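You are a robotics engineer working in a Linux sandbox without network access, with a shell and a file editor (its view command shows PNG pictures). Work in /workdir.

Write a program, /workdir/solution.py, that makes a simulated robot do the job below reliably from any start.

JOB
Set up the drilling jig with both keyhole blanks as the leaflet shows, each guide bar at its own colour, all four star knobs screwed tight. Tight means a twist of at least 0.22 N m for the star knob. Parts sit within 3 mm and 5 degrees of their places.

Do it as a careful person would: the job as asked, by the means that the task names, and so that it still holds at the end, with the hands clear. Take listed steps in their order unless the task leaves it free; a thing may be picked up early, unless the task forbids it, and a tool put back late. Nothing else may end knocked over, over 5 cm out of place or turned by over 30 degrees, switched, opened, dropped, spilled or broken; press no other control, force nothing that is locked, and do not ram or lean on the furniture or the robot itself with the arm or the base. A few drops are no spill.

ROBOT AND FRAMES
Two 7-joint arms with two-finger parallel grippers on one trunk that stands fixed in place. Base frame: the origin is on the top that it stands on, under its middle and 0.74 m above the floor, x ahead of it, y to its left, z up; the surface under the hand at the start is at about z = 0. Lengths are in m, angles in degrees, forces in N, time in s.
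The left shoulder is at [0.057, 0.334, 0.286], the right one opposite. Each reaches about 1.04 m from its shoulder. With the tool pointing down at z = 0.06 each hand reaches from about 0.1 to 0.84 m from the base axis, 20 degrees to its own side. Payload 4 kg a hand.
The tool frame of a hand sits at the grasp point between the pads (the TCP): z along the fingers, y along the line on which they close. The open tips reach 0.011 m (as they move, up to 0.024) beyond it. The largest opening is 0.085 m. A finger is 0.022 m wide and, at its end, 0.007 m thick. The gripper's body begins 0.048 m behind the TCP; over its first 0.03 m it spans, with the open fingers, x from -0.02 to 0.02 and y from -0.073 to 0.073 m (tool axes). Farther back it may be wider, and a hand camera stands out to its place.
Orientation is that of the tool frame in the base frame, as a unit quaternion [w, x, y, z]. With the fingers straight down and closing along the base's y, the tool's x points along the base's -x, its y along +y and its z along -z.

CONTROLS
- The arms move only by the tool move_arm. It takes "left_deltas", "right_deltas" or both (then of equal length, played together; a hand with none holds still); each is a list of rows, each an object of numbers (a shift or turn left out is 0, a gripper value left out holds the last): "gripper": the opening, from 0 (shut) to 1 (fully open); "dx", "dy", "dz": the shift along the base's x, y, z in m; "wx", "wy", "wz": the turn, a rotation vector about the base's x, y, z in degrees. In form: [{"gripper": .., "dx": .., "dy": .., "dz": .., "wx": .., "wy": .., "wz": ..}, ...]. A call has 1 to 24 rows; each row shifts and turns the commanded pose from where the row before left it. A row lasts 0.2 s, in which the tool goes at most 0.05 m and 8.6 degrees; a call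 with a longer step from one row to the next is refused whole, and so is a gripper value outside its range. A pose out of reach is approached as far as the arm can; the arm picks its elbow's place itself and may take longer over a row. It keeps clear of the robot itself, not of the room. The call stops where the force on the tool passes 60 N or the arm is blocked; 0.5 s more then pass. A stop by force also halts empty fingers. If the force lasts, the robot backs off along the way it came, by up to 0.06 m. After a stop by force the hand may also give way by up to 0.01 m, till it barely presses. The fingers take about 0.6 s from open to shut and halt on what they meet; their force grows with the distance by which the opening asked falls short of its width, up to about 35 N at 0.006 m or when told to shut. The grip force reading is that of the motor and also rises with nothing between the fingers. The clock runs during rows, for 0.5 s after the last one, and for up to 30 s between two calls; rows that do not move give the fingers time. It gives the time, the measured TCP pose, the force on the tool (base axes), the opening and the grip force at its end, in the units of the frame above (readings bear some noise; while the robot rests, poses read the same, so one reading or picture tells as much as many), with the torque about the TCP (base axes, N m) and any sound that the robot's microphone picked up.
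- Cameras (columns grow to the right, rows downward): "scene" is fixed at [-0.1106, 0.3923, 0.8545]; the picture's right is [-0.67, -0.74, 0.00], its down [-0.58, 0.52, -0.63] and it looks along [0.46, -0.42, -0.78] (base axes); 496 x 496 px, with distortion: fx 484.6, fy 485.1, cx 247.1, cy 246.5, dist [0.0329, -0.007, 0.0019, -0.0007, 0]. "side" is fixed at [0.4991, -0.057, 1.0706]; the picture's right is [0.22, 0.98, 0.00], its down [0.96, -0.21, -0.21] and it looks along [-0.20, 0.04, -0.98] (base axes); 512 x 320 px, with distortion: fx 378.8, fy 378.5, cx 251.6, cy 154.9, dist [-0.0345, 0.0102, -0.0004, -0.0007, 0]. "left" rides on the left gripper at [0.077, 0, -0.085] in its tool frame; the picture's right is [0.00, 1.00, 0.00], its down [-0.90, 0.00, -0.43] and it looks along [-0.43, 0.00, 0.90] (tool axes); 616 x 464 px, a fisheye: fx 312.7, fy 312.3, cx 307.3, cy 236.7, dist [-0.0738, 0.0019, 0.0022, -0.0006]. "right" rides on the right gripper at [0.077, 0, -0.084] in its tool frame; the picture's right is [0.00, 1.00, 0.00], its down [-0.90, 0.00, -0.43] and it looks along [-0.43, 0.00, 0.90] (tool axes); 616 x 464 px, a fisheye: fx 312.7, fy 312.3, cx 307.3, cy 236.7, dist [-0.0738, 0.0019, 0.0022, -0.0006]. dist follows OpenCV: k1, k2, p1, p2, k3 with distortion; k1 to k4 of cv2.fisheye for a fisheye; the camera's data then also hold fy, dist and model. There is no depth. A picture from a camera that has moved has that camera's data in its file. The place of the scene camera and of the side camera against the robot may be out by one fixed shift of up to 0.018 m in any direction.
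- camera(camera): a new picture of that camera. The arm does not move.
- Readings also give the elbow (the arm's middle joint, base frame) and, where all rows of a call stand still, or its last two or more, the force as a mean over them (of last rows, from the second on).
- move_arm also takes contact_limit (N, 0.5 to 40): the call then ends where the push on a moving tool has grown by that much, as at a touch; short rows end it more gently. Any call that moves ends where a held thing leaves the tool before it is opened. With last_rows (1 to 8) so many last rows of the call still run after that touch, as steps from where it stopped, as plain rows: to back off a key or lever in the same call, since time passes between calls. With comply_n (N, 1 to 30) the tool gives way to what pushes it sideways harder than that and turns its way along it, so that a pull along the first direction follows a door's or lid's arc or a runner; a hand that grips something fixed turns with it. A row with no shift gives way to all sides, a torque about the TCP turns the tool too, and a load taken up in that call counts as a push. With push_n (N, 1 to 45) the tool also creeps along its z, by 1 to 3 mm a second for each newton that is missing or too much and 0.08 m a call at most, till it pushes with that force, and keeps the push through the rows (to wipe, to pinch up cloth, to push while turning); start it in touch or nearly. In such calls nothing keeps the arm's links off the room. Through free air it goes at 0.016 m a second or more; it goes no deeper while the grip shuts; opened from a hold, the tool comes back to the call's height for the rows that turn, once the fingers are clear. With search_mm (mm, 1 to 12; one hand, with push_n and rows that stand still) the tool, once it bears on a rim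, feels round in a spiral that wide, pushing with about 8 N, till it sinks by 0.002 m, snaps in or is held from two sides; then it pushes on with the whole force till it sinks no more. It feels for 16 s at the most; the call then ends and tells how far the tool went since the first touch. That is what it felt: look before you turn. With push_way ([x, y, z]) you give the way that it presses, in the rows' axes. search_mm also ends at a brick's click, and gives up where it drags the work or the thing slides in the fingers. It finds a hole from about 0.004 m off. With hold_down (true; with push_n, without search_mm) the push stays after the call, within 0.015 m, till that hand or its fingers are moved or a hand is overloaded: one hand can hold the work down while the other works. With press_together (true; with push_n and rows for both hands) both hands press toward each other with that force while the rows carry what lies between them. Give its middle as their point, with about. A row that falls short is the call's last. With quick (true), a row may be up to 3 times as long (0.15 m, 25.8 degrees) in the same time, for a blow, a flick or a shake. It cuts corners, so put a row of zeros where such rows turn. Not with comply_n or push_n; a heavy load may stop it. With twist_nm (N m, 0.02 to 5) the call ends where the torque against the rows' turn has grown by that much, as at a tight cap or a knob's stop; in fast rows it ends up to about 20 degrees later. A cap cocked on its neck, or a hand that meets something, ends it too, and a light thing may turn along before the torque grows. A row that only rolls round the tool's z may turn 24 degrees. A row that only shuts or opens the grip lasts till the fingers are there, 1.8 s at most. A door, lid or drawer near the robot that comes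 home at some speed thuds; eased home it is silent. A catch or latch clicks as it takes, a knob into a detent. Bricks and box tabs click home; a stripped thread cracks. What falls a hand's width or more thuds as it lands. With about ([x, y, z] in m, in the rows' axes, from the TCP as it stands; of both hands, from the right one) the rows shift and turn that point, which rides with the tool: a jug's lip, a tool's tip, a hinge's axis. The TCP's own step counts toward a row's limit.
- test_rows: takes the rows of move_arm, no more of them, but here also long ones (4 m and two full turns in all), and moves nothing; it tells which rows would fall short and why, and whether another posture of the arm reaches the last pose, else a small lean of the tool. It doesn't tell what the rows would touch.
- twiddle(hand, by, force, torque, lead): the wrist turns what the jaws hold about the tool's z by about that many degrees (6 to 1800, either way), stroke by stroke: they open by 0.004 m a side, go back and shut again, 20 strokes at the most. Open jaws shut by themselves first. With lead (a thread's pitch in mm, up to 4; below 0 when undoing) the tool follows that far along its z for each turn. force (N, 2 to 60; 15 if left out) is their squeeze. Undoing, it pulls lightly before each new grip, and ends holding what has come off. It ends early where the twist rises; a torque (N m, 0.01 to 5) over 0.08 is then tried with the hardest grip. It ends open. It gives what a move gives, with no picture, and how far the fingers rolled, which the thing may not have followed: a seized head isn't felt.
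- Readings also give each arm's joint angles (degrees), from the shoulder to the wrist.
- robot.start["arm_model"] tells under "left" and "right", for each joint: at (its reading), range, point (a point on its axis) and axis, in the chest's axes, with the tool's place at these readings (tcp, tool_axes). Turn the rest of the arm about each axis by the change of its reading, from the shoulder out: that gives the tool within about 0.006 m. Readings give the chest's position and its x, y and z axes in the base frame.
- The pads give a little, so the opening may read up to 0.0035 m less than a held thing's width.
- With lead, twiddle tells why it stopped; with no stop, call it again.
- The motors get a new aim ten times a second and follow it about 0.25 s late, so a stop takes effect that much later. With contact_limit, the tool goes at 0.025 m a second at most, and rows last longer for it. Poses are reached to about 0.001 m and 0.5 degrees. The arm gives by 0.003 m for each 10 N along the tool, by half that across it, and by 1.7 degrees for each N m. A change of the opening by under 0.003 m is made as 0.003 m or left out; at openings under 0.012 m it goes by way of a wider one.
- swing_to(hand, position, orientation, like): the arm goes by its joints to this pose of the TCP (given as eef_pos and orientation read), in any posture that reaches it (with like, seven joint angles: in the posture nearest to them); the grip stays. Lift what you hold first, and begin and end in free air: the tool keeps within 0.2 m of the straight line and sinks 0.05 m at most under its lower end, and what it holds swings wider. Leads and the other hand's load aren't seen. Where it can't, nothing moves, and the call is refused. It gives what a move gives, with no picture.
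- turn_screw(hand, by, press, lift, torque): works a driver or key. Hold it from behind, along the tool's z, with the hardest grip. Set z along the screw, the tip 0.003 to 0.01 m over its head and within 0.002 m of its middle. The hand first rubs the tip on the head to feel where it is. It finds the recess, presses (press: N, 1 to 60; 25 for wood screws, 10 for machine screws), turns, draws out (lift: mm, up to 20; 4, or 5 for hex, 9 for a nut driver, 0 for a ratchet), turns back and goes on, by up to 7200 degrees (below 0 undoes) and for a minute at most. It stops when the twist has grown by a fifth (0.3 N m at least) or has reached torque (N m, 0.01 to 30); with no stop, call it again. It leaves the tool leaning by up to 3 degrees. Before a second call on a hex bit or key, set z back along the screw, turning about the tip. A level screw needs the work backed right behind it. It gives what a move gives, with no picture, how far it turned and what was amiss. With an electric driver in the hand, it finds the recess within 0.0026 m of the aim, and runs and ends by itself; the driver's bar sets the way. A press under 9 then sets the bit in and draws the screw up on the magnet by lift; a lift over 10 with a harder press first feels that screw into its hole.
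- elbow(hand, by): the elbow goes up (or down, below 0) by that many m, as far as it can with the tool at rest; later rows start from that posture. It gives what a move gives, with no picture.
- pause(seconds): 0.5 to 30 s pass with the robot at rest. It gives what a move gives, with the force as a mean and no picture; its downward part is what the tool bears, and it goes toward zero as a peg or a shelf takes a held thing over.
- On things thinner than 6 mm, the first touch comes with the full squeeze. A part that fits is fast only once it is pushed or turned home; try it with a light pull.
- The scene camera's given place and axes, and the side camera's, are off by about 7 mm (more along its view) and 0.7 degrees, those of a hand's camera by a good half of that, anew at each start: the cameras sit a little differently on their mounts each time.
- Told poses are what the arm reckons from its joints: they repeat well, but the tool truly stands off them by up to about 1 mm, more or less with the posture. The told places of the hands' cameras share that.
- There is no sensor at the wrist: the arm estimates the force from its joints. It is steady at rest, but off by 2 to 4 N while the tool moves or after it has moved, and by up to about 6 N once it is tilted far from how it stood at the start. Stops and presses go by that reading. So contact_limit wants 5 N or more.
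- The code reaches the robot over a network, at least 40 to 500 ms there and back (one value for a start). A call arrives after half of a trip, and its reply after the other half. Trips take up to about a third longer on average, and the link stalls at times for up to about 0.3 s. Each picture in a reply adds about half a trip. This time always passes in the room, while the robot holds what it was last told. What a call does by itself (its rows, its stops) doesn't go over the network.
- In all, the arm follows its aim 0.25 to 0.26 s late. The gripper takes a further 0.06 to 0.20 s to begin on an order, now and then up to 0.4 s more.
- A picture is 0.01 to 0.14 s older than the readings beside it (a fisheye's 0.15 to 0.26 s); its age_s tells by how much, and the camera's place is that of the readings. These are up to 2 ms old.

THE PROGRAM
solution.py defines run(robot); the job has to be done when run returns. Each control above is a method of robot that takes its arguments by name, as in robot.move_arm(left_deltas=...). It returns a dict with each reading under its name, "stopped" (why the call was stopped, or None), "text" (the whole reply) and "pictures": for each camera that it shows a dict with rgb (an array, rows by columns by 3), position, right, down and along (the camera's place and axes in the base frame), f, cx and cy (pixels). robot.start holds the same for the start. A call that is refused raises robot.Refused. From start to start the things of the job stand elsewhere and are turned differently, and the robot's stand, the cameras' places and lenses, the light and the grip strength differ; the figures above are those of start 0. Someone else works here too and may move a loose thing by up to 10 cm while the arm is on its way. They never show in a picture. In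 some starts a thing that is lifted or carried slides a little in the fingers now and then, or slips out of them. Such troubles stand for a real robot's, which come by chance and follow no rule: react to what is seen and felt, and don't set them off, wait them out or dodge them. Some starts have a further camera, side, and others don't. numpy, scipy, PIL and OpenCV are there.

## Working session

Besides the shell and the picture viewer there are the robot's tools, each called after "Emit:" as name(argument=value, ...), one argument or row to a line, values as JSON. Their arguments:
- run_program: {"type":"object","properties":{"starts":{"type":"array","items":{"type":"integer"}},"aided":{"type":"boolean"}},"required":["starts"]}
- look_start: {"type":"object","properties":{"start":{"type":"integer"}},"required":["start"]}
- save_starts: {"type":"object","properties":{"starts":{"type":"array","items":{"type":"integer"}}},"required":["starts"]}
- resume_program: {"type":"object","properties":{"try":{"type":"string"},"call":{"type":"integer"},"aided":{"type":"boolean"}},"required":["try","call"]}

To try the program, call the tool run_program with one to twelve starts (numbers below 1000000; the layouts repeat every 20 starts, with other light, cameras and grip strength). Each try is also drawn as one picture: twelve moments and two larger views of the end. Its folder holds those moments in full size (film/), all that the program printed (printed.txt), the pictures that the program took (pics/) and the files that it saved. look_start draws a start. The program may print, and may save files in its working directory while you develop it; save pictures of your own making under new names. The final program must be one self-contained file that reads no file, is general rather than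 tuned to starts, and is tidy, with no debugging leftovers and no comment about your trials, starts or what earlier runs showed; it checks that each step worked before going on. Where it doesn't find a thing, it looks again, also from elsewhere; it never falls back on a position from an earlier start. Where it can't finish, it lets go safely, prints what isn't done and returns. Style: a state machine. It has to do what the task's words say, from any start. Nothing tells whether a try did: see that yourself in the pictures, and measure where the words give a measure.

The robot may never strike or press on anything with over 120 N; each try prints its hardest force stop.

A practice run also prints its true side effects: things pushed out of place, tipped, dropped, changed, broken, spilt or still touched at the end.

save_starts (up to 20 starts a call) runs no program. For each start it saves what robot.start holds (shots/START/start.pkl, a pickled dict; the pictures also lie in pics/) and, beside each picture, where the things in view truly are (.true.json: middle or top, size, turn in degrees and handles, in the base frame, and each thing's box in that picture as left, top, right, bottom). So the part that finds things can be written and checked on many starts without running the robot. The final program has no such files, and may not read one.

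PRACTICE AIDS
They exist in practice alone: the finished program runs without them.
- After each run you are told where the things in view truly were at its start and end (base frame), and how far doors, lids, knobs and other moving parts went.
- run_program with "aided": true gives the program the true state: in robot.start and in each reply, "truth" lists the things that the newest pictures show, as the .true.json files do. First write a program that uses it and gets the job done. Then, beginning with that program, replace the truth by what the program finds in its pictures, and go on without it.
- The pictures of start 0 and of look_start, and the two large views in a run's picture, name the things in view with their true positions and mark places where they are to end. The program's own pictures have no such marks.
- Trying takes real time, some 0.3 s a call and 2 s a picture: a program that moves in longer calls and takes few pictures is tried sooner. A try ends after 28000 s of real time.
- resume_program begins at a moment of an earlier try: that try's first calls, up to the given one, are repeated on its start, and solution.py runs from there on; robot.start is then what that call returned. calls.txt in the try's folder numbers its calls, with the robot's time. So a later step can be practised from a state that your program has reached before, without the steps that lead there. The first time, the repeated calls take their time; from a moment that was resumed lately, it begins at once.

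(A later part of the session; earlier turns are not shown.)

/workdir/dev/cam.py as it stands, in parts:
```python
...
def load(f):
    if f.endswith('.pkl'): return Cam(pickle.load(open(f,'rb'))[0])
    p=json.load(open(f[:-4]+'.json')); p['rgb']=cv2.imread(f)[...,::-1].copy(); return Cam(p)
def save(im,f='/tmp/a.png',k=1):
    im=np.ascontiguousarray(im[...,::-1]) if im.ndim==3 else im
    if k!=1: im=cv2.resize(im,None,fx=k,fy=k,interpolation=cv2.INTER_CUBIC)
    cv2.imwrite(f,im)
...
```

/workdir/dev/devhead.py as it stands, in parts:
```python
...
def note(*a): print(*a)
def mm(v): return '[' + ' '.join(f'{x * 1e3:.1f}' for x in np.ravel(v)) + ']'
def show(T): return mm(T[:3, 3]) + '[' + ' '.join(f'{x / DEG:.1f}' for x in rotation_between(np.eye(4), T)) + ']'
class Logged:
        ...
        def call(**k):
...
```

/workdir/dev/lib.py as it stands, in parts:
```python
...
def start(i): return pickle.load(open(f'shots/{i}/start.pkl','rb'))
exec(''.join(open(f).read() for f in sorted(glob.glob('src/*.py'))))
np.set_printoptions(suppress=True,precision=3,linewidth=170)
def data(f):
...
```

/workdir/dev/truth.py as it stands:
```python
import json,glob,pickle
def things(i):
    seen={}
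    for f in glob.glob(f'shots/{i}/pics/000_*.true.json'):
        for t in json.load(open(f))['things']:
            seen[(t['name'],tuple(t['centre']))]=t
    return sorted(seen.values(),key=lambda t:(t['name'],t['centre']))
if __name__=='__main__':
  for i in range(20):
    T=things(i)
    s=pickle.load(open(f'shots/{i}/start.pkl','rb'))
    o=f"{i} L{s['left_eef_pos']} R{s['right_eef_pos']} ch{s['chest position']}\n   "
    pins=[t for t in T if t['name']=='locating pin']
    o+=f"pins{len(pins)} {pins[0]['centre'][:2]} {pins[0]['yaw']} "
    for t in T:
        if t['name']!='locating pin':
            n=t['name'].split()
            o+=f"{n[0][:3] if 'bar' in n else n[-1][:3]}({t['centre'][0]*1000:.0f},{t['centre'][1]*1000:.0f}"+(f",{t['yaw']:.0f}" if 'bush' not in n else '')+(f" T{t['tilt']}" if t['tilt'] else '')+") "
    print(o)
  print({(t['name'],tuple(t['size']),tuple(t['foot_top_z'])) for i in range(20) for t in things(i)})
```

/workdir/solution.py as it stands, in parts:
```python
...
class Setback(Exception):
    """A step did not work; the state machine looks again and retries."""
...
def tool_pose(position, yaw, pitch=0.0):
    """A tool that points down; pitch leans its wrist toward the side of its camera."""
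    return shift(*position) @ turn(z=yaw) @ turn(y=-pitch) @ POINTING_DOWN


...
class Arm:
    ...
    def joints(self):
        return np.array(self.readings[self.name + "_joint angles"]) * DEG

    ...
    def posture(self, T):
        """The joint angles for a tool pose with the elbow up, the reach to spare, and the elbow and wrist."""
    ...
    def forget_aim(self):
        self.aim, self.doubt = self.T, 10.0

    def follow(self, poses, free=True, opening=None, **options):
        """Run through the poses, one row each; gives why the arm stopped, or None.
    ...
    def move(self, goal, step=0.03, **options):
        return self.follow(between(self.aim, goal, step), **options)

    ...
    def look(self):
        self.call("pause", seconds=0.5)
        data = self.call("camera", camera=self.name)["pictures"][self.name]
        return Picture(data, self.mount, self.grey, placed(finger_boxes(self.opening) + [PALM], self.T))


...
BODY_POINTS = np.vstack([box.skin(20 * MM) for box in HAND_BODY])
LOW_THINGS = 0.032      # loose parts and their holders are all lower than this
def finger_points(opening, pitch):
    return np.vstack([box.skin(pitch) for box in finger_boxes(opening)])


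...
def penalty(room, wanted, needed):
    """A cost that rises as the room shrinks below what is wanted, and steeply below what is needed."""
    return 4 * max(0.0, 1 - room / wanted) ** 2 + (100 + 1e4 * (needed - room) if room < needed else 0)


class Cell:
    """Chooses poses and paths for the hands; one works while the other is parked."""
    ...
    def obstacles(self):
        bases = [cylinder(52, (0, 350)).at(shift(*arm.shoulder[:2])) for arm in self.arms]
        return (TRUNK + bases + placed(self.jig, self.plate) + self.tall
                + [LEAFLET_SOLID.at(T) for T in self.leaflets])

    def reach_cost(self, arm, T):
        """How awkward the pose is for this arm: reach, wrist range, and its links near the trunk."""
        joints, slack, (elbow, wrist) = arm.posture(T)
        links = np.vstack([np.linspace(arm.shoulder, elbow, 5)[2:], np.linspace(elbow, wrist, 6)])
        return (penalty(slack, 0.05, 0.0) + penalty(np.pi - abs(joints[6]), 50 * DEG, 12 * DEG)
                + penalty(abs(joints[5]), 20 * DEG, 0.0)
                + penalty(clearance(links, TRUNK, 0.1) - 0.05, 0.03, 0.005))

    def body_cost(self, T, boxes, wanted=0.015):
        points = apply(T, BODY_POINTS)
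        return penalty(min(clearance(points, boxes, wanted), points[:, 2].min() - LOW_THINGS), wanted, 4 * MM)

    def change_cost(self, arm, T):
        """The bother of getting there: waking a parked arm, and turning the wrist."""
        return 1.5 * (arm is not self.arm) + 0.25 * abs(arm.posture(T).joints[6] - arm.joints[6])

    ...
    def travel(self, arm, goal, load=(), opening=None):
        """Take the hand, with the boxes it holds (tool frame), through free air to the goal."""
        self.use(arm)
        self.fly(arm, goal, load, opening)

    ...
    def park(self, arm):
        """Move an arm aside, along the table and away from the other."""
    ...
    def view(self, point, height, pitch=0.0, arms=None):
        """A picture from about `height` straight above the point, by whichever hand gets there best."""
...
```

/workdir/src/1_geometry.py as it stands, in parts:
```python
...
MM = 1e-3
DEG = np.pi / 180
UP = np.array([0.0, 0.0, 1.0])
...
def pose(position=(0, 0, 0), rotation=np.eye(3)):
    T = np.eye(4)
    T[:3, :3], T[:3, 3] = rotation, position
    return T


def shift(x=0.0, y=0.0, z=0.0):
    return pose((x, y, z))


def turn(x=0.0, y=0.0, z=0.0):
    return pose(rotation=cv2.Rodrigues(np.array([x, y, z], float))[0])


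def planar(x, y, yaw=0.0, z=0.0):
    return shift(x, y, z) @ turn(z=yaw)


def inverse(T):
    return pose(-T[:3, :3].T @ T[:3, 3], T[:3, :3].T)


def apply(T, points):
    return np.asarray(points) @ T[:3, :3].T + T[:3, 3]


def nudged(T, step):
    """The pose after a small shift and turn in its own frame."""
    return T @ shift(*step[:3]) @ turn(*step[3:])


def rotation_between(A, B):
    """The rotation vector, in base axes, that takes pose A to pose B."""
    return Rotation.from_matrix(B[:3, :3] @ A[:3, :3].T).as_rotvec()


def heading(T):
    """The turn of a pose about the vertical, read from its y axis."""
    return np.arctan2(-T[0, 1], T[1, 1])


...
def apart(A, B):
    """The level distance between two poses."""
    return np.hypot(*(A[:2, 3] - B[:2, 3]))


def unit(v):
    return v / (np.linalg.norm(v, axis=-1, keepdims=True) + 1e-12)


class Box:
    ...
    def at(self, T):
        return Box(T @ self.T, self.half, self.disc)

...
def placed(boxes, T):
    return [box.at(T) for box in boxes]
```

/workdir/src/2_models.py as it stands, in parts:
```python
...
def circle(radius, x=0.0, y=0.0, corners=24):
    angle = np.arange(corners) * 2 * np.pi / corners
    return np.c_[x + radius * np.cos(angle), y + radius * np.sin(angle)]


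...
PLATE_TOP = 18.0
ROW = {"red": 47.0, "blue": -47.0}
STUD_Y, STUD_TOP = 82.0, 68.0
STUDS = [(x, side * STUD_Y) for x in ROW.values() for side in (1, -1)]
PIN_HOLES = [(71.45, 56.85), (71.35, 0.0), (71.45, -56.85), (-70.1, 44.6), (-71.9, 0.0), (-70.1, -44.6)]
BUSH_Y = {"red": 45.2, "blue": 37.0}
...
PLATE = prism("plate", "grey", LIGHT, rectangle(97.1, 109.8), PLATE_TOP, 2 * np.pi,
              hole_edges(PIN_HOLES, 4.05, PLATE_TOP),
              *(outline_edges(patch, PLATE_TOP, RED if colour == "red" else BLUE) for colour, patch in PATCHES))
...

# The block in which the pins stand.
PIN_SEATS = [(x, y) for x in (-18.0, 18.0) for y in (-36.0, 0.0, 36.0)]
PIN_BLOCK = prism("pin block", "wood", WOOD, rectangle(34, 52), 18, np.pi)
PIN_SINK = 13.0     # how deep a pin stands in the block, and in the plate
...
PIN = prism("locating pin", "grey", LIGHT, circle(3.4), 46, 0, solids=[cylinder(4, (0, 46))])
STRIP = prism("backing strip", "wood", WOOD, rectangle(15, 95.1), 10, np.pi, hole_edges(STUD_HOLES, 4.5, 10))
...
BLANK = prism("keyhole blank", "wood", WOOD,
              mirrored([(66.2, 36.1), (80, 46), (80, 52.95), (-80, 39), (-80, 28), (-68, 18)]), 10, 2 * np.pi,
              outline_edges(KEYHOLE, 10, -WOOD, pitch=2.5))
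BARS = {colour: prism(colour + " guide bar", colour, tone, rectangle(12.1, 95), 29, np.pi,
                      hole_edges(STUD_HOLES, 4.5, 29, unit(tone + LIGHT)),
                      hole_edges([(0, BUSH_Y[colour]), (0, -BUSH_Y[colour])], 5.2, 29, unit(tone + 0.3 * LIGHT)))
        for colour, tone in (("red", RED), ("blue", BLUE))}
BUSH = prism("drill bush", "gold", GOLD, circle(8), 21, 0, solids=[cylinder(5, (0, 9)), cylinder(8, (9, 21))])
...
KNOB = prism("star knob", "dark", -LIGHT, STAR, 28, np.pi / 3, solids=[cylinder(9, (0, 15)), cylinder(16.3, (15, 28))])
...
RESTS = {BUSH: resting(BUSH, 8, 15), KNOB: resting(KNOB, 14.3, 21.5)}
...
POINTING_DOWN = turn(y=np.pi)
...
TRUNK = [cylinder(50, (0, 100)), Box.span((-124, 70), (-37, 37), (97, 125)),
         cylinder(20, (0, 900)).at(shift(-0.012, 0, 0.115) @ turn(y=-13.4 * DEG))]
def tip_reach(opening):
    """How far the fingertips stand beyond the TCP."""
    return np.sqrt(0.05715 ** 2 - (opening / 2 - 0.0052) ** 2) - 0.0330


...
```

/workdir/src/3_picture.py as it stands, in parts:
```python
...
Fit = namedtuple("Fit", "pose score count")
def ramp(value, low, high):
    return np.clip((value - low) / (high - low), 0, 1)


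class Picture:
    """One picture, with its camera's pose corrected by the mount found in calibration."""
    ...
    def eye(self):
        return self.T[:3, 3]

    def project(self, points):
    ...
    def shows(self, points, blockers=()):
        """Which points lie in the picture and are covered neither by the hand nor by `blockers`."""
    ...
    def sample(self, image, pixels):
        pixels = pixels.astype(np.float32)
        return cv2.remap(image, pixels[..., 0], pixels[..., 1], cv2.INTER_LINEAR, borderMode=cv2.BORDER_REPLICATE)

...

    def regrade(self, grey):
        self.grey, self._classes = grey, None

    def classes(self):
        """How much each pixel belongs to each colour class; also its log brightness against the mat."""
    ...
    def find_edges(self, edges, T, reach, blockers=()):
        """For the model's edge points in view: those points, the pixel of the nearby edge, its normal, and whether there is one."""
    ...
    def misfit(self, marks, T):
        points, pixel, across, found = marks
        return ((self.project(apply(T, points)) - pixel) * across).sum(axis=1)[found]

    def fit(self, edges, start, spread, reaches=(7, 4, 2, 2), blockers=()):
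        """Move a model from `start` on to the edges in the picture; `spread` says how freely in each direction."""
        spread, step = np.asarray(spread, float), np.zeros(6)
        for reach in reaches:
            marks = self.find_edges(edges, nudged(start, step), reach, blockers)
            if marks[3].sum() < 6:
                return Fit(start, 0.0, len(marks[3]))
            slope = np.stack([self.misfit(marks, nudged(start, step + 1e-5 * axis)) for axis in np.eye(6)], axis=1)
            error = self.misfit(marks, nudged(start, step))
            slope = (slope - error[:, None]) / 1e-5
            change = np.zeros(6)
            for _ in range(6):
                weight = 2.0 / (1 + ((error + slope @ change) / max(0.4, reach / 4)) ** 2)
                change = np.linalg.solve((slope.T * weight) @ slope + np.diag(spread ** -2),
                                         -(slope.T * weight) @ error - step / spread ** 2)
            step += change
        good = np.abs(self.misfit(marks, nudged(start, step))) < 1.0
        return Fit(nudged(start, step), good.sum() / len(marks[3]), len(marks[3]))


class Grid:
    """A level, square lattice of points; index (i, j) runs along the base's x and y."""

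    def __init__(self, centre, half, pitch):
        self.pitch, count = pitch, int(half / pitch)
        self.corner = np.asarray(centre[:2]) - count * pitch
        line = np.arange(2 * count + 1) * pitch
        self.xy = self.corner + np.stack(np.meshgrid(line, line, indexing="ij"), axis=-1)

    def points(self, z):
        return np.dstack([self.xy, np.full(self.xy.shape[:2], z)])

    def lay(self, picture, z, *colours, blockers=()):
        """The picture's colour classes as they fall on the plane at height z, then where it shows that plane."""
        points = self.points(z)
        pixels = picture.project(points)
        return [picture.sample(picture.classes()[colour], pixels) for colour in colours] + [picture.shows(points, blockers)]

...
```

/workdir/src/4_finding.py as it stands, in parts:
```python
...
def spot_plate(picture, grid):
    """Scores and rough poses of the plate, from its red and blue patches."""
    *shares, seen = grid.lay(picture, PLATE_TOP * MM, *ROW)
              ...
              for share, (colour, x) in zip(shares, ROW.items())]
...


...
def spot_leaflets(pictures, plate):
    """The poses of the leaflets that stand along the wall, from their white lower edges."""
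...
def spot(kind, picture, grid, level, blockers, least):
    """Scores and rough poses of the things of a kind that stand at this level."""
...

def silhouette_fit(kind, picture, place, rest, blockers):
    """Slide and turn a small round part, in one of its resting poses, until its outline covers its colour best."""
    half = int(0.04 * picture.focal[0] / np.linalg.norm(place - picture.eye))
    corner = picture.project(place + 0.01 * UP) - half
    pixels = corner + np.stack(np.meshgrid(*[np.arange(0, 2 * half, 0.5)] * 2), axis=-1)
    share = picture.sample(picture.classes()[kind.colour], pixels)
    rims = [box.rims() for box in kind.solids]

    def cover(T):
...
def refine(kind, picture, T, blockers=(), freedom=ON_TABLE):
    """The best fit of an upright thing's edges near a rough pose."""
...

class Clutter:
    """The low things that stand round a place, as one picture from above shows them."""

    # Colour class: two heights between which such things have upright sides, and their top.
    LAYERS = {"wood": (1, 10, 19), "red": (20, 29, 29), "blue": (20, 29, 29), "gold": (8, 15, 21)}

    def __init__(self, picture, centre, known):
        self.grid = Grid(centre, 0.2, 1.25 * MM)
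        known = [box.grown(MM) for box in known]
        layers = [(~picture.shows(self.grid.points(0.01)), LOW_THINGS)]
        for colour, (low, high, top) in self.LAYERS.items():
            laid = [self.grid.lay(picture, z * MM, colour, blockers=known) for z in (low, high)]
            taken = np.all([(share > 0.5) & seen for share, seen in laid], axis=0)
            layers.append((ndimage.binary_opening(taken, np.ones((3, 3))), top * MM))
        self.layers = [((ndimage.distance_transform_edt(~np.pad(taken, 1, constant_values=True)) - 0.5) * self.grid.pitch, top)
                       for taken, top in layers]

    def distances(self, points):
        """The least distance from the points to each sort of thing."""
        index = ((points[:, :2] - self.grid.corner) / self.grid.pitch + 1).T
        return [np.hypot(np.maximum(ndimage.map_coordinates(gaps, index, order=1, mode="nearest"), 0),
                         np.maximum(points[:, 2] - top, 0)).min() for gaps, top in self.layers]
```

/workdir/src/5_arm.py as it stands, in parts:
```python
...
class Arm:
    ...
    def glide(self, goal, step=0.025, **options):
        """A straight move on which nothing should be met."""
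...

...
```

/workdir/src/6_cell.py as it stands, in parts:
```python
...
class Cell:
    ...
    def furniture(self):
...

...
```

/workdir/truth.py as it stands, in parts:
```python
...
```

```bash
cd /workdir && python3 - <<'EOF'
def sub(f,a,b,n=1):
    s=open(f).read(); assert a in s,(f,a); open(f,'w').write(s.replace(a,b,n))
s=open('src/3_picture.py').read()
a=s.index('    def fit(self'); b=s.index('class Grid')
s=s[:a]+'''    def fit(self, edges, start, spread, reaches=(7, 4, 2, 2), blockers=(), frame=None):
        """Move a model from `start` on to the edges in the picture.

        `spread` says how freely it may shift and turn in its own axes, or in those of `frame`.
        """
        frame = start if frame is None else frame
        spread, step, inside = np.asarray(spread, float), np.zeros(6), inverse(frame) @ start

        def moved(by):
            return nudged(frame, by) @ inside

        for reach in reaches:
            marks = self.find_edges(edges, moved(step), reach, blockers)
            if marks[3].sum() < 6:
                return Fit(start, 0.0, len(marks[3]))
            slope = np.stack([self.misfit(marks, moved(step + 1e-5 * axis)) for axis in np.eye(6)], axis=1)
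            error = self.misfit(marks, moved(step))
            slope = (slope - error[:, None]) / 1e-5
            change = np.zeros(6)
            for _ in range(6):
                weight = 2.0 / (1 + ((error + slope @ change) / max(0.4, reach / 4)) ** 2)
                change = np.linalg.solve((slope.T * weight) @ slope + np.diag(spread ** -2),
                                         -(slope.T * weight) @ error - step / spread ** 2)
            step += change
        good = np.abs(self.misfit(marks, moved(step))) < 1.0
        return Fit(moved(step), good.sum() / len(marks[3]), len(marks[3]))


'''+s[b:]
open('src/3_picture.py','w').write(s)
sub('src/4_finding.py','def silhouette_fit(kind, picture, place, rest, blockers):','def silhouette_fit(kind, picture, place, rest):')
sub('src/4_finding.py','''class Clutter:''','''def find_pins(picture, block):
    """The pins that stand in the block: their tops are not wooden."""
    poses = [block @ shift(x * MM, y * MM, PIN_BLOCK.height - PIN_SINK * MM) for x, y in PIN_SEATS]
    return [T for T in poses if shows_pin(picture, T)]


def shows_pin(picture, T):
    top = apply(T, np.c_[circle(1.5 * MM, corners=8), np.full(8, PIN.height)])
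    return picture.shows(top).all() and picture.share("wood", top) < 0.5


def examine(kind, picture, place, blockers):
    """The exact poses of the things of a kind that a close picture shows round a place, the nearest first."""
    level = RACK_TOP * MM if kind is BLANK else 0.0
    poses = []
    if kind in RESTS:
        for _, T in spot(kind, picture, Grid(place, 0.14, MM), level, blockers, 0.4):
            fits = [silhouette_fit(kind, picture, T[:3, 3], rest) for rest in RESTS[kind]]
            best = max(fits, key=lambda fit: fit.score + 0.04 * is_upright(fit.pose))
            edge = refine(kind, picture, fits[0].pose)  # DEV
            note(f"   {kind.name} at {mm(T[:2, 3])} {[round(f.score, 2) for f in fits]} edge {edge.score:.2f} {edge.count} {mm((edge.pose - fits[0].pose)[:3, 3])}")  # DEV
            if best.score > 0.65:
                poses.append(refine(kind, picture, best.pose).pose if is_upright(best.pose) else best.pose)
    else:
        for _, T in spot(kind, picture, Grid(place, 0.22, 2 * MM), level, blockers, 0.55):
            fit = refine(kind, picture, T, blockers)
            note(f"   {kind.name} {show(fit.pose)} {_:.2f} edge {fit.score:.2f} {fit.count}")  # DEV
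            if fit.score > 0.6 and fit.count > 0.25 * len(kind.edges.points):
                poses.append(fit.pose)
    return sorted(poses, key=lambda T: apart(T, pose(place)))


class Clutter:''')
sub('src/3_picture.py','''    def regrade(self''','''    def share(self, colour, points):
        return self.sample(self.classes()[colour], self.project(points)[None]).mean()

    def regrade(self''')
sub('src/1_geometry.py','''def unit(v):''','''def is_upright(T):
    return T[2, 2] > 0.9


def unit(v):''')
sub('src/2_models.py','''# The block in which the pins stand.''','''RACK_TOP = 18.0     # the blanks lie on a rack

# The block in which the pins stand.''')
EOF
cat > src/7_grips.py <<'EOF'

# ---------------------------------------------------------------- how parts are gripped

Grip = namedtuple("Grip", "tool width gap cost")    # gap: the room beside each pad on the way down
Plan = namedtuple("Plan", "cost arm grip goal")     # goal: the part's pose when it is let go
Sighting = namedtuple("Sighting", "pose clutter neighbours")
HOVER = shift(z=0.05)
HALF_FINGER = 11 * MM


def pinch(place, yaw, pitch, width, depth, slide=0.0):
    """The tool pose with the pads on both sides of `place` and their lowest corners `depth` below it."""
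    T = tool_pose((0, 0, 0), yaw, pitch)
    side = 1 if pitch >= 0 else -1
    corner = T[:3, :3] @ [side * HALF_FINGER, 0, tip_reach(width)]
    lead = side * HALF_FINGER * max(0.0, 1 - abs(pitch) / (45 * DEG)) + slide
    T[:3, 3] = place - depth * UP - lead * np.array([np.cos(yaw), np.sin(yaw), 0]) - corner
    return T


def upright_grips(kind):
    """Grips from above, in the part's frame."""
    pitches, slides, gap = (0, 10, -10, 20, -20, 30, -30), (0,), 3.5
    if kind is BLANK:       # one finger goes into the keyhole, the other on the sloping outer edge
        spots = [(-4.2, side * 25.85, side * 5 + flip, 0) for side in (1, -1) for flip in (0, 180)]
        width, depth, gap, pitches = 39.4, 5.5, 2.3, pitches[:3]
    elif kind.period == np.pi:
        spots = [(0, side * y, yaw, (y / 30) ** 2) for y in (0, 22, 28, 40, 55) for side in (1, -1) for yaw in (90, -90)]
        width, depth = np.ptp(kind.outline[:, 0]), 8.2
    else:
        spots = [(0, 0, yaw, 0) for yaw in range(0, 360, 60 if kind is KNOB else 15)]
        width, depth = {PIN: (8, 18), BUSH: (16, 10.3), KNOB: (28.7, 11)}[kind]
        slides = (0,) if kind is PIN else (0, 4, -4, 7, -7)
    return [Grip(pinch(np.array([x * MM, y * MM, kind.height]), yaw * DEG, pitch * DEG, width * MM, depth * MM, slide * MM),
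                 width * MM, gap * MM, cost + abs(pitch) / 7 + abs(slide) / 3)
            for (x, y, yaw, cost), pitch, slide in itertools.product(spots, pitches, slides)]


def twins(kind, T):
    """The poses in which the part looks as it does at T; a knob may stand turned any way."""
    return [T @ turn(z=yaw) for yaw in np.arange(0, 2 * np.pi - 1e-6, 15 * DEG if kind.period < 2 else kind.period)]


def stance_cost(cell, arm, T, opening, boxes, clutter):
    """How cramped the hand is when it grips or lets go at T."""
    cost = (cell.reach_cost(arm, T) + cell.reach_cost(arm, HOVER @ T)) / 2
    if cost > IMPOSSIBLE / 2:
        return cost + IMPOSSIBLE
    fingers, body = apply(T, finger_points(round(opening, 4), 3 * MM)), apply(T, BODY_POINTS)
    gaps = distances(fingers, boxes, 0.01) + (clutter.distances(fingers) if clutter else [])
    room = min(clutter.distances(body) + [body[:, 2].min()]) if clutter else body[:, 2].min() - LOW_THINGS
    return (cost + sum(penalty(gap, 7 * MM, 0.5 * MM) for gap in gaps) + penalty(room, 15 * MM, 4 * MM)
            + cell.body_cost(T, boxes) + cell.body_cost(HOVER @ T, boxes))


def best_plan(cell, sighting, grips, goals, arms, clutter=None):
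    """The cheapest arm, grip (given in the part's frame) and goal; `clutter` is what stands round the goals."""
    boxes, known = cell.obstacles(), {}
    best = Plan(IMPOSSIBLE, None, None, None)

    def setting_cost(arm, grip, goal):
        T = goal @ grip.tool
        key = (arm.name, *np.round(T[:3].ravel(), 3))
        if key not in known:
            known[key] = stance_cost(cell, arm, T, grip.width + 5 * MM, boxes, clutter)
        return known[key]

    picks = [(grip.cost + cell.change_cost(arm, sighting.pose @ grip.tool), arm, grip) for arm in arms for grip in grips]
    for cost, arm, grip in sorted(picks, key=lambda pick: pick[0]):
        if cost >= best.cost:
            break
        T = sighting.pose @ grip.tool
        cost += stance_cost(cell, arm, T, grip.width + 2 * grip.gap, boxes + sighting.neighbours, sighting.clutter)
        if cost < best.cost:
            roll = arm.posture(T).joints[6]
            for goal in goals:
                total = cost + setting_cost(arm, grip, goal) + 0.15 * abs(arm.posture(goal @ grip.tool).joints[6] - roll)
                if total < best.cost:
                    best = Plan(total, arm, grip, goal)
    return best if best.arm else None
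EOF
cat > src/8_job.py <<'EOF'

# ---------------------------------------------------------------- the job

# seat: the part's final pose in the plate's frame.  entry: how far above it the part first meets the jig.
Step = namedtuple("Step", "kind seat entry")


def steps(kind, places, z, entry):
    return [Step(kind, shift(x * MM, y * MM, z * MM), entry * MM) for x, y in places]


BAR_TOP = 58.0
PIN_TOP = PLATE_TOP - PIN_SINK + PIN.height / MM
LEAFLET_STEPS = (
    steps(PIN, PIN_HOLES, PLATE_TOP - PIN_SINK, PIN_SINK)
    + steps(STRIP, [(x, 0) for x in ROW.values()], PLATE_TOP, STUD_TOP - PLATE_TOP)
    + [step for z in (28, 38) for step in steps(BLANK, [(0.9, 0)], z, PIN_TOP - z)]
    + [step for colour, x in ROW.items() for step in steps(BARS[colour], [(x, 0)], BAR_TOP - 29, STUD_TOP - BAR_TOP + 29)]
    + steps(BUSH, [(x, side * BUSH_Y[colour]) for colour, x in ROW.items() for side in (1, -1)], BAR_TOP - 9, 9)
    + steps(KNOB, STUDS, BAR_TOP, STUD_TOP - BAR_TOP))

SURVEY_PLACES = [(x, y) for y in (0.33, 0.1, -0.15, -0.4) for x in (-0.15, 0.15)]
IN_HAND = np.array([2 * MM, 0.4 * MM, 1 * MM, 0.005, 0.02, 0.005])      # how freely a held thing is fitted, tool axes
PLATE_PLAY = np.array([0.8 * MM, 0.8 * MM, 0.4 * MM, 0.001, 0.001, 0.004])


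class State(Enum):
    CALIBRATE = auto()
    SURVEY = auto()
    NEXT_STEP = auto()
    FIND = auto()
    PLAN = auto()
    PICK = auto()
    LINE_UP = auto()
    SEAT = auto()
    TIGHTEN = auto()
    LET_GO = auto()
    CHECK = auto()
    RECOVER = auto()
    FINISH = auto()
    STOPPED = auto()


class Job:
    """The state machine: each state is a method that gives the next state."""

    def __init__(self, robot):
        self.robot, self.cell = robot, Cell(robot)
        self.todo = list(LEAFLET_STEPS)
        self.album, self.leads = [], {}
        self.sighting = self.plan_made = self.held = self.home = None
        self.setbacks = self.surveys = 0

    def run(self, state=State.CALIBRATE):
        while state is not State.STOPPED:
            try:
                state = getattr(self, state.name.lower())()
            except Setback as setback:
                print(f"{state.name}: {setback}")
                state = State.STOPPED if state is State.FINISH else State.RECOVER
            checkpoint(self, state)  # DEV

    @property
    def step(self):
        return self.todo[0]

    @property
    def arm(self):
        return self.cell.arm

    def screens(self):
        """What hides the table, or shows colours that are not those of loose parts."""
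        return self.cell.furniture() + placed(self.cell.jig, self.cell.plate)

    # ------------------------------------------------------------ getting to know the table

    def calibrate(self):
        cell, grid = self.cell, Grid((0.3, 0), 0.8, 4 * MM)
        found = [hit for data in self.robot.start["pictures"].values() for hit in spot_plate(Picture(data), grid)]
        if not found:
            raise Setback("the plate isn't in sight")
        cell.plate = max(found, key=lambda hit: hit[0])[1]
        for arm in cell.arms:
            self.album += cell.calibrate(arm)
        return State.SURVEY

    def survey(self):
        """Look over the whole table from high up."""
        cell = self.cell
        places = [apply(cell.plate, np.r_[place + cell.random.normal(0, 0.04 * min(self.surveys, 2), 2), 0])
                  for place in SURVEY_PLACES]
        places.sort(key=lambda place: np.linalg.norm(place - self.arm.shoulder))
        if self.surveys:
            self.album = []
        for place in places:
            try:
                self.album.append(cell.view(place, 0.38))
            except Setback as setback:
                print("survey:", setback)
        cell.leaflets = cell.leaflets or spot_leaflets(self.album, cell.plate)
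        self.leads, self.surveys = {}, self.surveys + 1
        return State.NEXT_STEP

    def leads_to(self, kind):
        """Places where the survey shows something like this kind, the likeliest first."""
        if kind not in self.leads:
            level = RACK_TOP * MM if kind is BLANK else 0.0
            hits = [hit for picture in self.album
                    for hit in spot(kind, picture, Grid(picture.eye, 0.3, 2.5 * MM), level, self.screens(), 0.45)]
            spacing = 0.02 if kind in RESTS else 0.035
            ranked = sorted(((score + 0.02 * sum(apart(T, other) < spacing for _, other in hits)
                              - max(0.0, apart(T, self.cell.plate) - 0.4), T) for score, T in hits),
                            key=lambda hit: -hit[0])
            kept = []
            for _, T in ranked:
                if all(apart(T, other) > spacing for other in kept):
                    kept.append(T)
            self.leads[kind] = [T[:3, 3] for T in kept[:7]]
        return self.leads[kind]

    # ------------------------------------------------------------ one part

    def next_step(self):
        if not self.todo:
            return State.FINISH
        note(f"== {len(LEAFLET_STEPS) - len(self.todo)} {self.step.kind.name} call {self.robot.n}")  # DEV
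        return State.FIND

    def find(self):
        """Look closely at the likeliest place for the next part."""
        kind, cell = self.step.kind, self.cell
        sought = PIN_BLOCK if kind is PIN else kind
        leads = self.leads_to(sought)
        if not leads:
            if self.surveys > 5:
                raise Setback(f"no {kind.name} is to be found")
            return State.SURVEY
        place = leads.pop(0)
        picture = cell.view(place, 0.2 if sought.period < 2 else 0.23)
        poses = examine(sought, picture, place, self.screens())
        if not poses:
            return State.FIND
        T = poses[0]
        leads[:] = [T[:3, 3]] + [lead for lead in leads if apart(pose(lead), T) > 0.02]
        if apart(T, pose(place)) > 0.035:
            return State.FIND
        if kind is PIN:
            pins = find_pins(picture, T)
            if not pins:
                leads.pop(0)
                return State.FIND
            self.block, T = T, pins[0]
            cell.pins = [box.at(other) for other in pins[1:] for box in PIN.solids]
        knobs = [box.at(other) for other in examine(KNOB, picture, T[:3, 3], self.screens())
                 if kind is not KNOB or apart(other, T) > 0.01 for box in KNOB.solids]
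        clutter = Clutter(picture, T[:3, 3], self.screens() + placed(kind.solids, T))
        self.sighting = Sighting(T, clutter, knobs)
        return State.PLAN

    def plan(self):
        kind, cell = self.step.kind, self.cell
        grips = upright_grips(kind)
        if kind is KNOB:
            grips = [grip for grip in grips if grip.cost == 0]
        seat = cell.plate @ self.step.seat
        self.plan_made = best_plan(cell, self.sighting, grips, twins(kind, seat), cell.arms)
        if self.plan_made is None:
            raise Setback("no hand can take it there")
        p = self.plan_made; note(f"   plan {p.arm.name} cost {p.cost:.1f} grip {show(p.grip.tool @ POINTING_DOWN)}")  # DEV
        return State.PICK

    def pick(self):
        """Measure the part again from just above, go down round it, shut the fingers and lift it."""
        kind, (_, arm, grip, _), T = self.step.kind, self.plan_made, self.sighting.pose
        self.cell.travel(arm, HOVER @ T @ grip.tool, opening=grip.width + 2 * grip.gap)
        picture = arm.look()
        near = np.array([2 * MM, 2 * MM, 0.3 * MM, 0.001, 0.001, 0.05])
        if kind is PIN:
            fit = picture.fit(PIN_BLOCK.edges, self.block, near, (6, 4, 2), self.cell.pins + placed(PIN.solids, T))
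            fit = Fit(fit.pose @ inverse(self.block) @ T, fit.score, fit.count)
        else:
            fit = picture.fit(kind.edges, T, near if kind.period else np.r_[near[:5], 1e-4], (6, 4, 2), self.screens())
        note(f"   again {show(inverse(T) @ fit.pose)} {fit.score:.2f} {fit.count}")  # DEV
        if fit.score < 0.5 or apart(fit.pose, T) > 3 * MM:
            raise Setback(f"the {kind.name} isn't where it was")
        T = planar(*fit.pose[:2, 3], heading(fit.pose), T[2, 3])
        arm.glide(shift(z=0.035) @ T @ grip.tool)
        if arm.move(T @ grip.tool, 5 * MM, contact_limit=7):
            raise Setback("the fingers met something")
        tool = arm.T
        arm.grip(0.0)
        note(f"   gripped {arm.opening * 1e3:.1f} off {show(inverse(T @ grip.tool) @ tool)} then {show(inverse(tool) @ arm.T)}")  # DEV
        if not -4.5 * MM < arm.opening - grip.width < 1.5 * MM:
            raise Setback(f"the fingers didn't close on the {kind.name}")
        slip = inverse(tool) @ T @ grip.tool        # the pads put right all but what lies in their plane
        self.held = shift(slip[0, 3], 0, slip[2, 3]) @ turn(y=rotation_between(np.eye(4), slip)[1]) @ inverse(grip.tool)
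        if kind is not PIN:
            self.leads[kind].pop(0)
        arm.glide(shift(z=0.03) @ arm.aim, 8 * MM)
        return State.LINE_UP

    def line_up(self):
        """Carry the part over its seat, and measure it and the plate in one picture."""
        (kind, _, entry), arm, cell = self.step, self.arm, self.cell
        seat = inverse(cell.plate) @ self.plan_made.goal
        cell.travel(arm, shift(z=entry + 0.015) @ arm.plate @ seat @ inverse(self.held), placed(kind.solids, self.held))
        picture, T = arm.look(), arm.T @ self.held
        plate = picture.fit(PLATE.edges, arm.plate, PLATE_PLAY, (4, 3, 2), placed(cell.jig[1:], arm.plate) + placed(kind.solids, T))
        part = picture.fit(kind.edges, T, IN_HAND, (6, 4, 2), frame=arm.T)
        note(f"   plate {show(inverse(arm.plate) @ plate.pose)} at seat {mm((plate.pose @ seat - arm.plate @ seat)[:3, 3])} {plate.score:.2f} {plate.count}; held {show(inverse(arm.T) @ part.pose @ inverse(self.held))} {mm((part.pose - T)[:3, 3])} {part.score:.2f} {part.count}")  # DEV
        if kind.period > 2 and part.score > 0.5:
            self.held = inverse(arm.T) @ part.pose
        aim = plate.pose @ seat
        self.home = planar(*aim[:2, 3], heading(aim), seat[2, 3]) @ inverse(self.held)
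        return State.SEAT

    def seat(self):
        (kind, _, entry), arm = self.step, self.arm
        arm.glide(shift(z=entry + 4 * MM) @ self.home)
        stopped = arm.move(shift(z=-3 * MM) @ self.home, 3 * MM, contact_limit=8)
        note(f"   down {show(arm.T @ inverse(self.home))[-14:]} {mm((arm.T - self.home)[:3, 3])} F {arm.force} {bool(stopped)}")  # DEV
        if kind is KNOB:
            return State.TIGHTEN
        if (arm.T - self.home)[2, 3] > 1.5 * MM:
            arm.follow([arm.aim] * 2, push_n=15, search_mm=4, push_way=[0, 0, -1])
            note(f"   searched {mm((arm.T - self.home)[:3, 3])} F {arm.force}")  # DEV
            stopped = arm.move(shift(z=self.home[2, 3] - arm.T[2, 3] - 4 * MM) @ arm.aim, 3 * MM, contact_limit=12)
            note(f"   down {mm((arm.T - self.home)[:3, 3])} F {arm.force} {bool(stopped)}")  # DEV
        if (arm.T - self.home)[2, 3] > 1.5 * MM:
            raise Setback(f"the {kind.name} doesn't go home")
        return State.LET_GO

    def tighten(self):
        arm = self.arm
        for _ in range(4):
            reply = arm.call("twiddle", hand=arm.name, by=1800, force=25, torque=0.35, lead=1.25)
            arm.forget_aim()
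            note(f"   twiddle {mm((arm.T - self.home)[:3, 3])} {reply['stopped']}")  # DEV
            if reply["stopped"]:
                break
        return State.LET_GO

    def let_go(self):
        arm = self.arm
        arm.grip(max(arm.opening, self.plan_made.grip.width + 5 * MM))
        self.held = None
        arm.glide(HOVER @ arm.aim, 0.01)
        return State.CHECK

    def check(self):
        (kind, seat, _), arm = self.step, self.arm
        picture, T = arm.look(), arm.plate @ seat
        fit = refine(kind, picture, T, freedom=np.array([2 * MM, 2 * MM, 1 * MM, 0.01, 0.01, 0.05]))
        note(f"   check {show(inverse(T) @ fit.pose)} {fit.score:.2f} {fit.count}")  # DEV
        self.cell.jig = self.cell.jig + placed(kind.solids, seat)
        self.todo.pop(0)
        return State.NEXT_STEP

    def recover(self):
        return State.STOPPED

    def finish(self):
        for arm in self.cell.arms:
            self.cell.park(arm)
        return State.STOPPED


def run(robot):
    Job(robot).run()
EOF
cat > dev/devtail.py <<'EOF'

def checkpoint(job, state):
    if state in (State.NEXT_STEP,) or SAVE_ALL:
        r = job.robot
        job.robot = job.cell.robot = None
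        for a in job.cell.arms: a.robot = None
        album = job.album
        for p in album: p._classes = None
        try:
            s = job.sighting; job.sighting = None
            d = dict(n=r.n, state=state.name, todo=len(job.todo), plate=job.cell.plate, leaflets=job.cell.leaflets,
                     arms={a.name: dict(mount=a.mount, grey=a.grey, plate=a.plate, parked=a.parked, calibrated=a.calibrated) for a in job.cell.arms},
                     arm=job.cell.arm.name, mount={a.name: a.mount for a in job.cell.arms}, grey={a.name: a.grey for a in job.cell.arms})
            pickle.dump(d, open('cal.pkl', 'wb')); pickle.dump(d, open(f'ck{len(LEAFLET_STEPS) - len(job.todo):02d}.pkl', 'wb'))
        finally:
            job.robot = job.cell.robot = r; job.sighting = s
            for a in job.cell.arms: a.robot = r
SAVE_ALL = False

def run(robot):
    t0 = time.process_time()
    robot = Logged(robot)
    job = Job(robot)
    if RESUME:
        d = pickle.loads(RESUME); c = job.cell
        robot.n = d['n']; c.plate, c.leaflets = d['plate'], d['leaflets']
        for a in c.arms:
            a.__dict__.update(d['arms'][a.name])
            if a.name == d['arm']: c.arm = a
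        while len(job.todo) > d['todo']:
            s = job.todo.pop(0); c.jig = c.jig + placed(s.kind.solids, s.seat)
        job.run(State.SURVEY)
    else:
        job.run()
    print('left', len(job.todo), 'cpu', round(time.process_time() - t0))
EOF
cat > build.py <<'EOF'
import sys,glob,re,pickle
src=''.join(open(f).read() for f in sorted(glob.glob('src/*.py')))
if sys.argv[1:]==['final']:
    out=''.join(l for l in src.splitlines(True) if not l.rstrip().endswith('# DEV'))
else:
    res=open(sys.argv[1],'rb').read() if sys.argv[1:] else None
    if res: print('resume at call',pickle.loads(res)['n'])
    out=src+open('dev/devhead.py').read()+f'RESUME = {res!r}\n'+open('dev/devtail.py').read()
compile(out,'solution.py','exec'); open('solution.py','w').write(out)
EOF
sed -i "s|^np.set_printoptions|exec(open('dev/devhead.py').read())\nnp.set_printoptions|" dev/lib.py
python3 build.py && cat > dev/t8.py <<'EOF'
import sys;sys.path.insert(0,'dev')
from lib import *
import ba, cam
he=np.load('dev/he0.npy'); cal=pickle.load(open('runs/008_start0/cal.pkl','rb'))
for f,kind,c in [('006_start0/pins',PIN_BLOCK,(.48,.075)),('006_start0/strip',STRIP,(.209,-.243)),('006_start0/red',BARS['red'],(.39,-.255)),('006_start0/blank',BLANK,(.3,.183)),('004_start0/bush1',BUSH,(.437,-.312)),('006_start0/knob1',KNOB,(.474,-.18)),('004_start0/knob1',KNOB,(.474,-.18))]:
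    d=pickle.load(open(f'runs/{f}.pkl','rb'))[0]; p=Picture(d,cal['mount']['right'],cal['grey']['right']); t0=time.time()
    print(f); R=examine(kind,p,np.r_[c,0],[]); print([show(T) for T in R],round(time.time()-t0,1))
    if kind is PIN_BLOCK: print(len(find_pins(p,R[0])))
t0=time.time(); Clutter(p,np.r_[c,0],TRUNK*5); print(time.time()-t0)
EOF
python3 dev/t8.py
```

```text
006_start0/pins
   pin block [480.5 73.1 -0.8][0.0 -0.0 -0.1] 0.92 edge 0.99 86
   pin block [481.9 -87.4 0.1][-0.0 -0.0 174.0] 0.61 edge 0.14 69
['[480.5 73.1 -0.8][0.0 -0.0 -0.1]'] 0.1
6
006_start0/strip
   backing strip [269.5 -265.1 -0.1][0.0 -0.0 1.6] 0.87 edge 0.99 156
   backing strip [208.4 -243.1 0.2][0.0 -0.0 1.6] 0.84 edge 0.96 109
['[208.4 -243.1 0.2][0.0 -0.0 1.6]', '[269.5 -265.1 -0.1][0.0 -0.0 1.6]'] 0.1
006_start0/red
   red guide bar [389.6 -255.1 -0.5][0.0 0.0 -0.2] 0.87 edge 0.99 202
['[389.6 -255.1 -0.5][0.0 0.0 -0.2]'] 0.1
006_start0/blank
   keyhole blank [300.2 182.3 17.8][0.0 -0.0 -0.0] 0.79 edge 0.91 163
['[300.2 182.3 17.8][0.0 -0.0 -0.0]'] 0.3
004_start0/bush1
   drill bush at [436.0 -313.0] [0.83, 0.66, 0.91] edge 0.60 20 [-0.3 -0.1 -0.2]
   drill bush at [312.0 -222.0] [0.32, 0.32, 0.31] edge 1.00 13 [2.8 -1.3 -0.1]
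   drill bush at [549.0 -274.0] [0.31, 0.32, 0.32] edge 0.00 12 [0.0 0.0 0.0]
['[437.2 -312.7 21.0][0.0 180.0 0.0]'] 0.1
006_start0/knob1
   star knob at [476.0 -184.0] [0.46, 0.44, 0.49] edge 0.52 48 [-0.9 0.1 1.4]
   star knob at [603.0 -145.0] [0.61, 0.59, 0.61] edge 0.00 7 [0.0 0.0 0.0]
   star knob at [604.0 -211.0] [0.6, 0.61, 0.61] edge 0.00 5 [0.0 0.0 0.0]
[] 0.1
004_start0/knob1
   star knob at [474.0 -184.0] [0.78, 0.74, 0.82] edge 0.80 30 [-0.2 0.0 0.4]
   star knob at [575.0 -138.0] [0.36, 0.4, 0.4] edge 0.37 27 [4.1 -0.6 -0.0]
   star knob at [601.0 -50.0] [0.61, 0.61, 0.59] edge 0.30 27 [3.3 3.5 0.1]
['[475.8 -187.8 28.0][0.0 180.0 0.0]'] 0.1
1.2253406047821045
```

```bash
cd /workdir && cat > dev/t9.py <<'EOF'
import sys;sys.path.insert(0,'dev')
from lib import *
cal=pickle.load(open('runs/008_start0/cal.pkl','rb'))
ims=[]
f_=lambda a,lo,hi:(np.dstack([ramp(a,lo,hi)]*3)*255).astype(np.uint8)
for f,kind,c in [('004_start0/bush1',BUSH,(.437,-.312)),('004_start0/bush2',BUSH,(.561,-.274)),('006_start0/knob1',KNOB,(.474,-.184)),('004_start0/knob1',KNOB,(.474,-.184)),('004_start0/knob2',KNOB,(.417,.113)),('006_start0/pins',KNOB,(.424,.11))]:
    d=pickle.load(open(f'runs/{f}.pkl','rb'))[0]; p=Picture(d,cal['mount']['right'],cal['grey']['right'])
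    g=Grid(c,0.035,0.00025); z=kind.height
    a,w,l,seen=g.lay(p,z,kind.colour,'warm','light')
    rgb=p.sample(p.image,p.project(g.points(z)))
    ims+=[(255*(rgb/255)**0.6).astype(np.uint8),f_(a,0,1),f_(w,-0.3,0.3) if kind is KNOB else f_(w,-0.3,2),f_(l,-1.5,0.5)]
    print(f,p.eye,w[130:150,130:150].mean(),l[130:150,130:150].mean())
save(tile(ims,8),k=0.85)
EOF
python3 dev/t9.py
```

```text
004_start0/bush1 [ 0.42  -0.313  0.173] 1.7988999 -0.5223584
004_start0/bush2 [ 0.419 -0.276  0.089] 0.8586067 -0.18559483
006_start0/knob1 [ 0.467 -0.188  0.181] 0.07297147 -0.22444236
004_start0/knob1 [ 0.458 -0.151  0.191] 0.07347227 -0.3693142
004_start0/knob2 [ 0.34  -0.152  0.111] 0.33444992 -0.7389139
006_start0/pins [0.477 0.075 0.193] 0.060795326 -0.35255498
```

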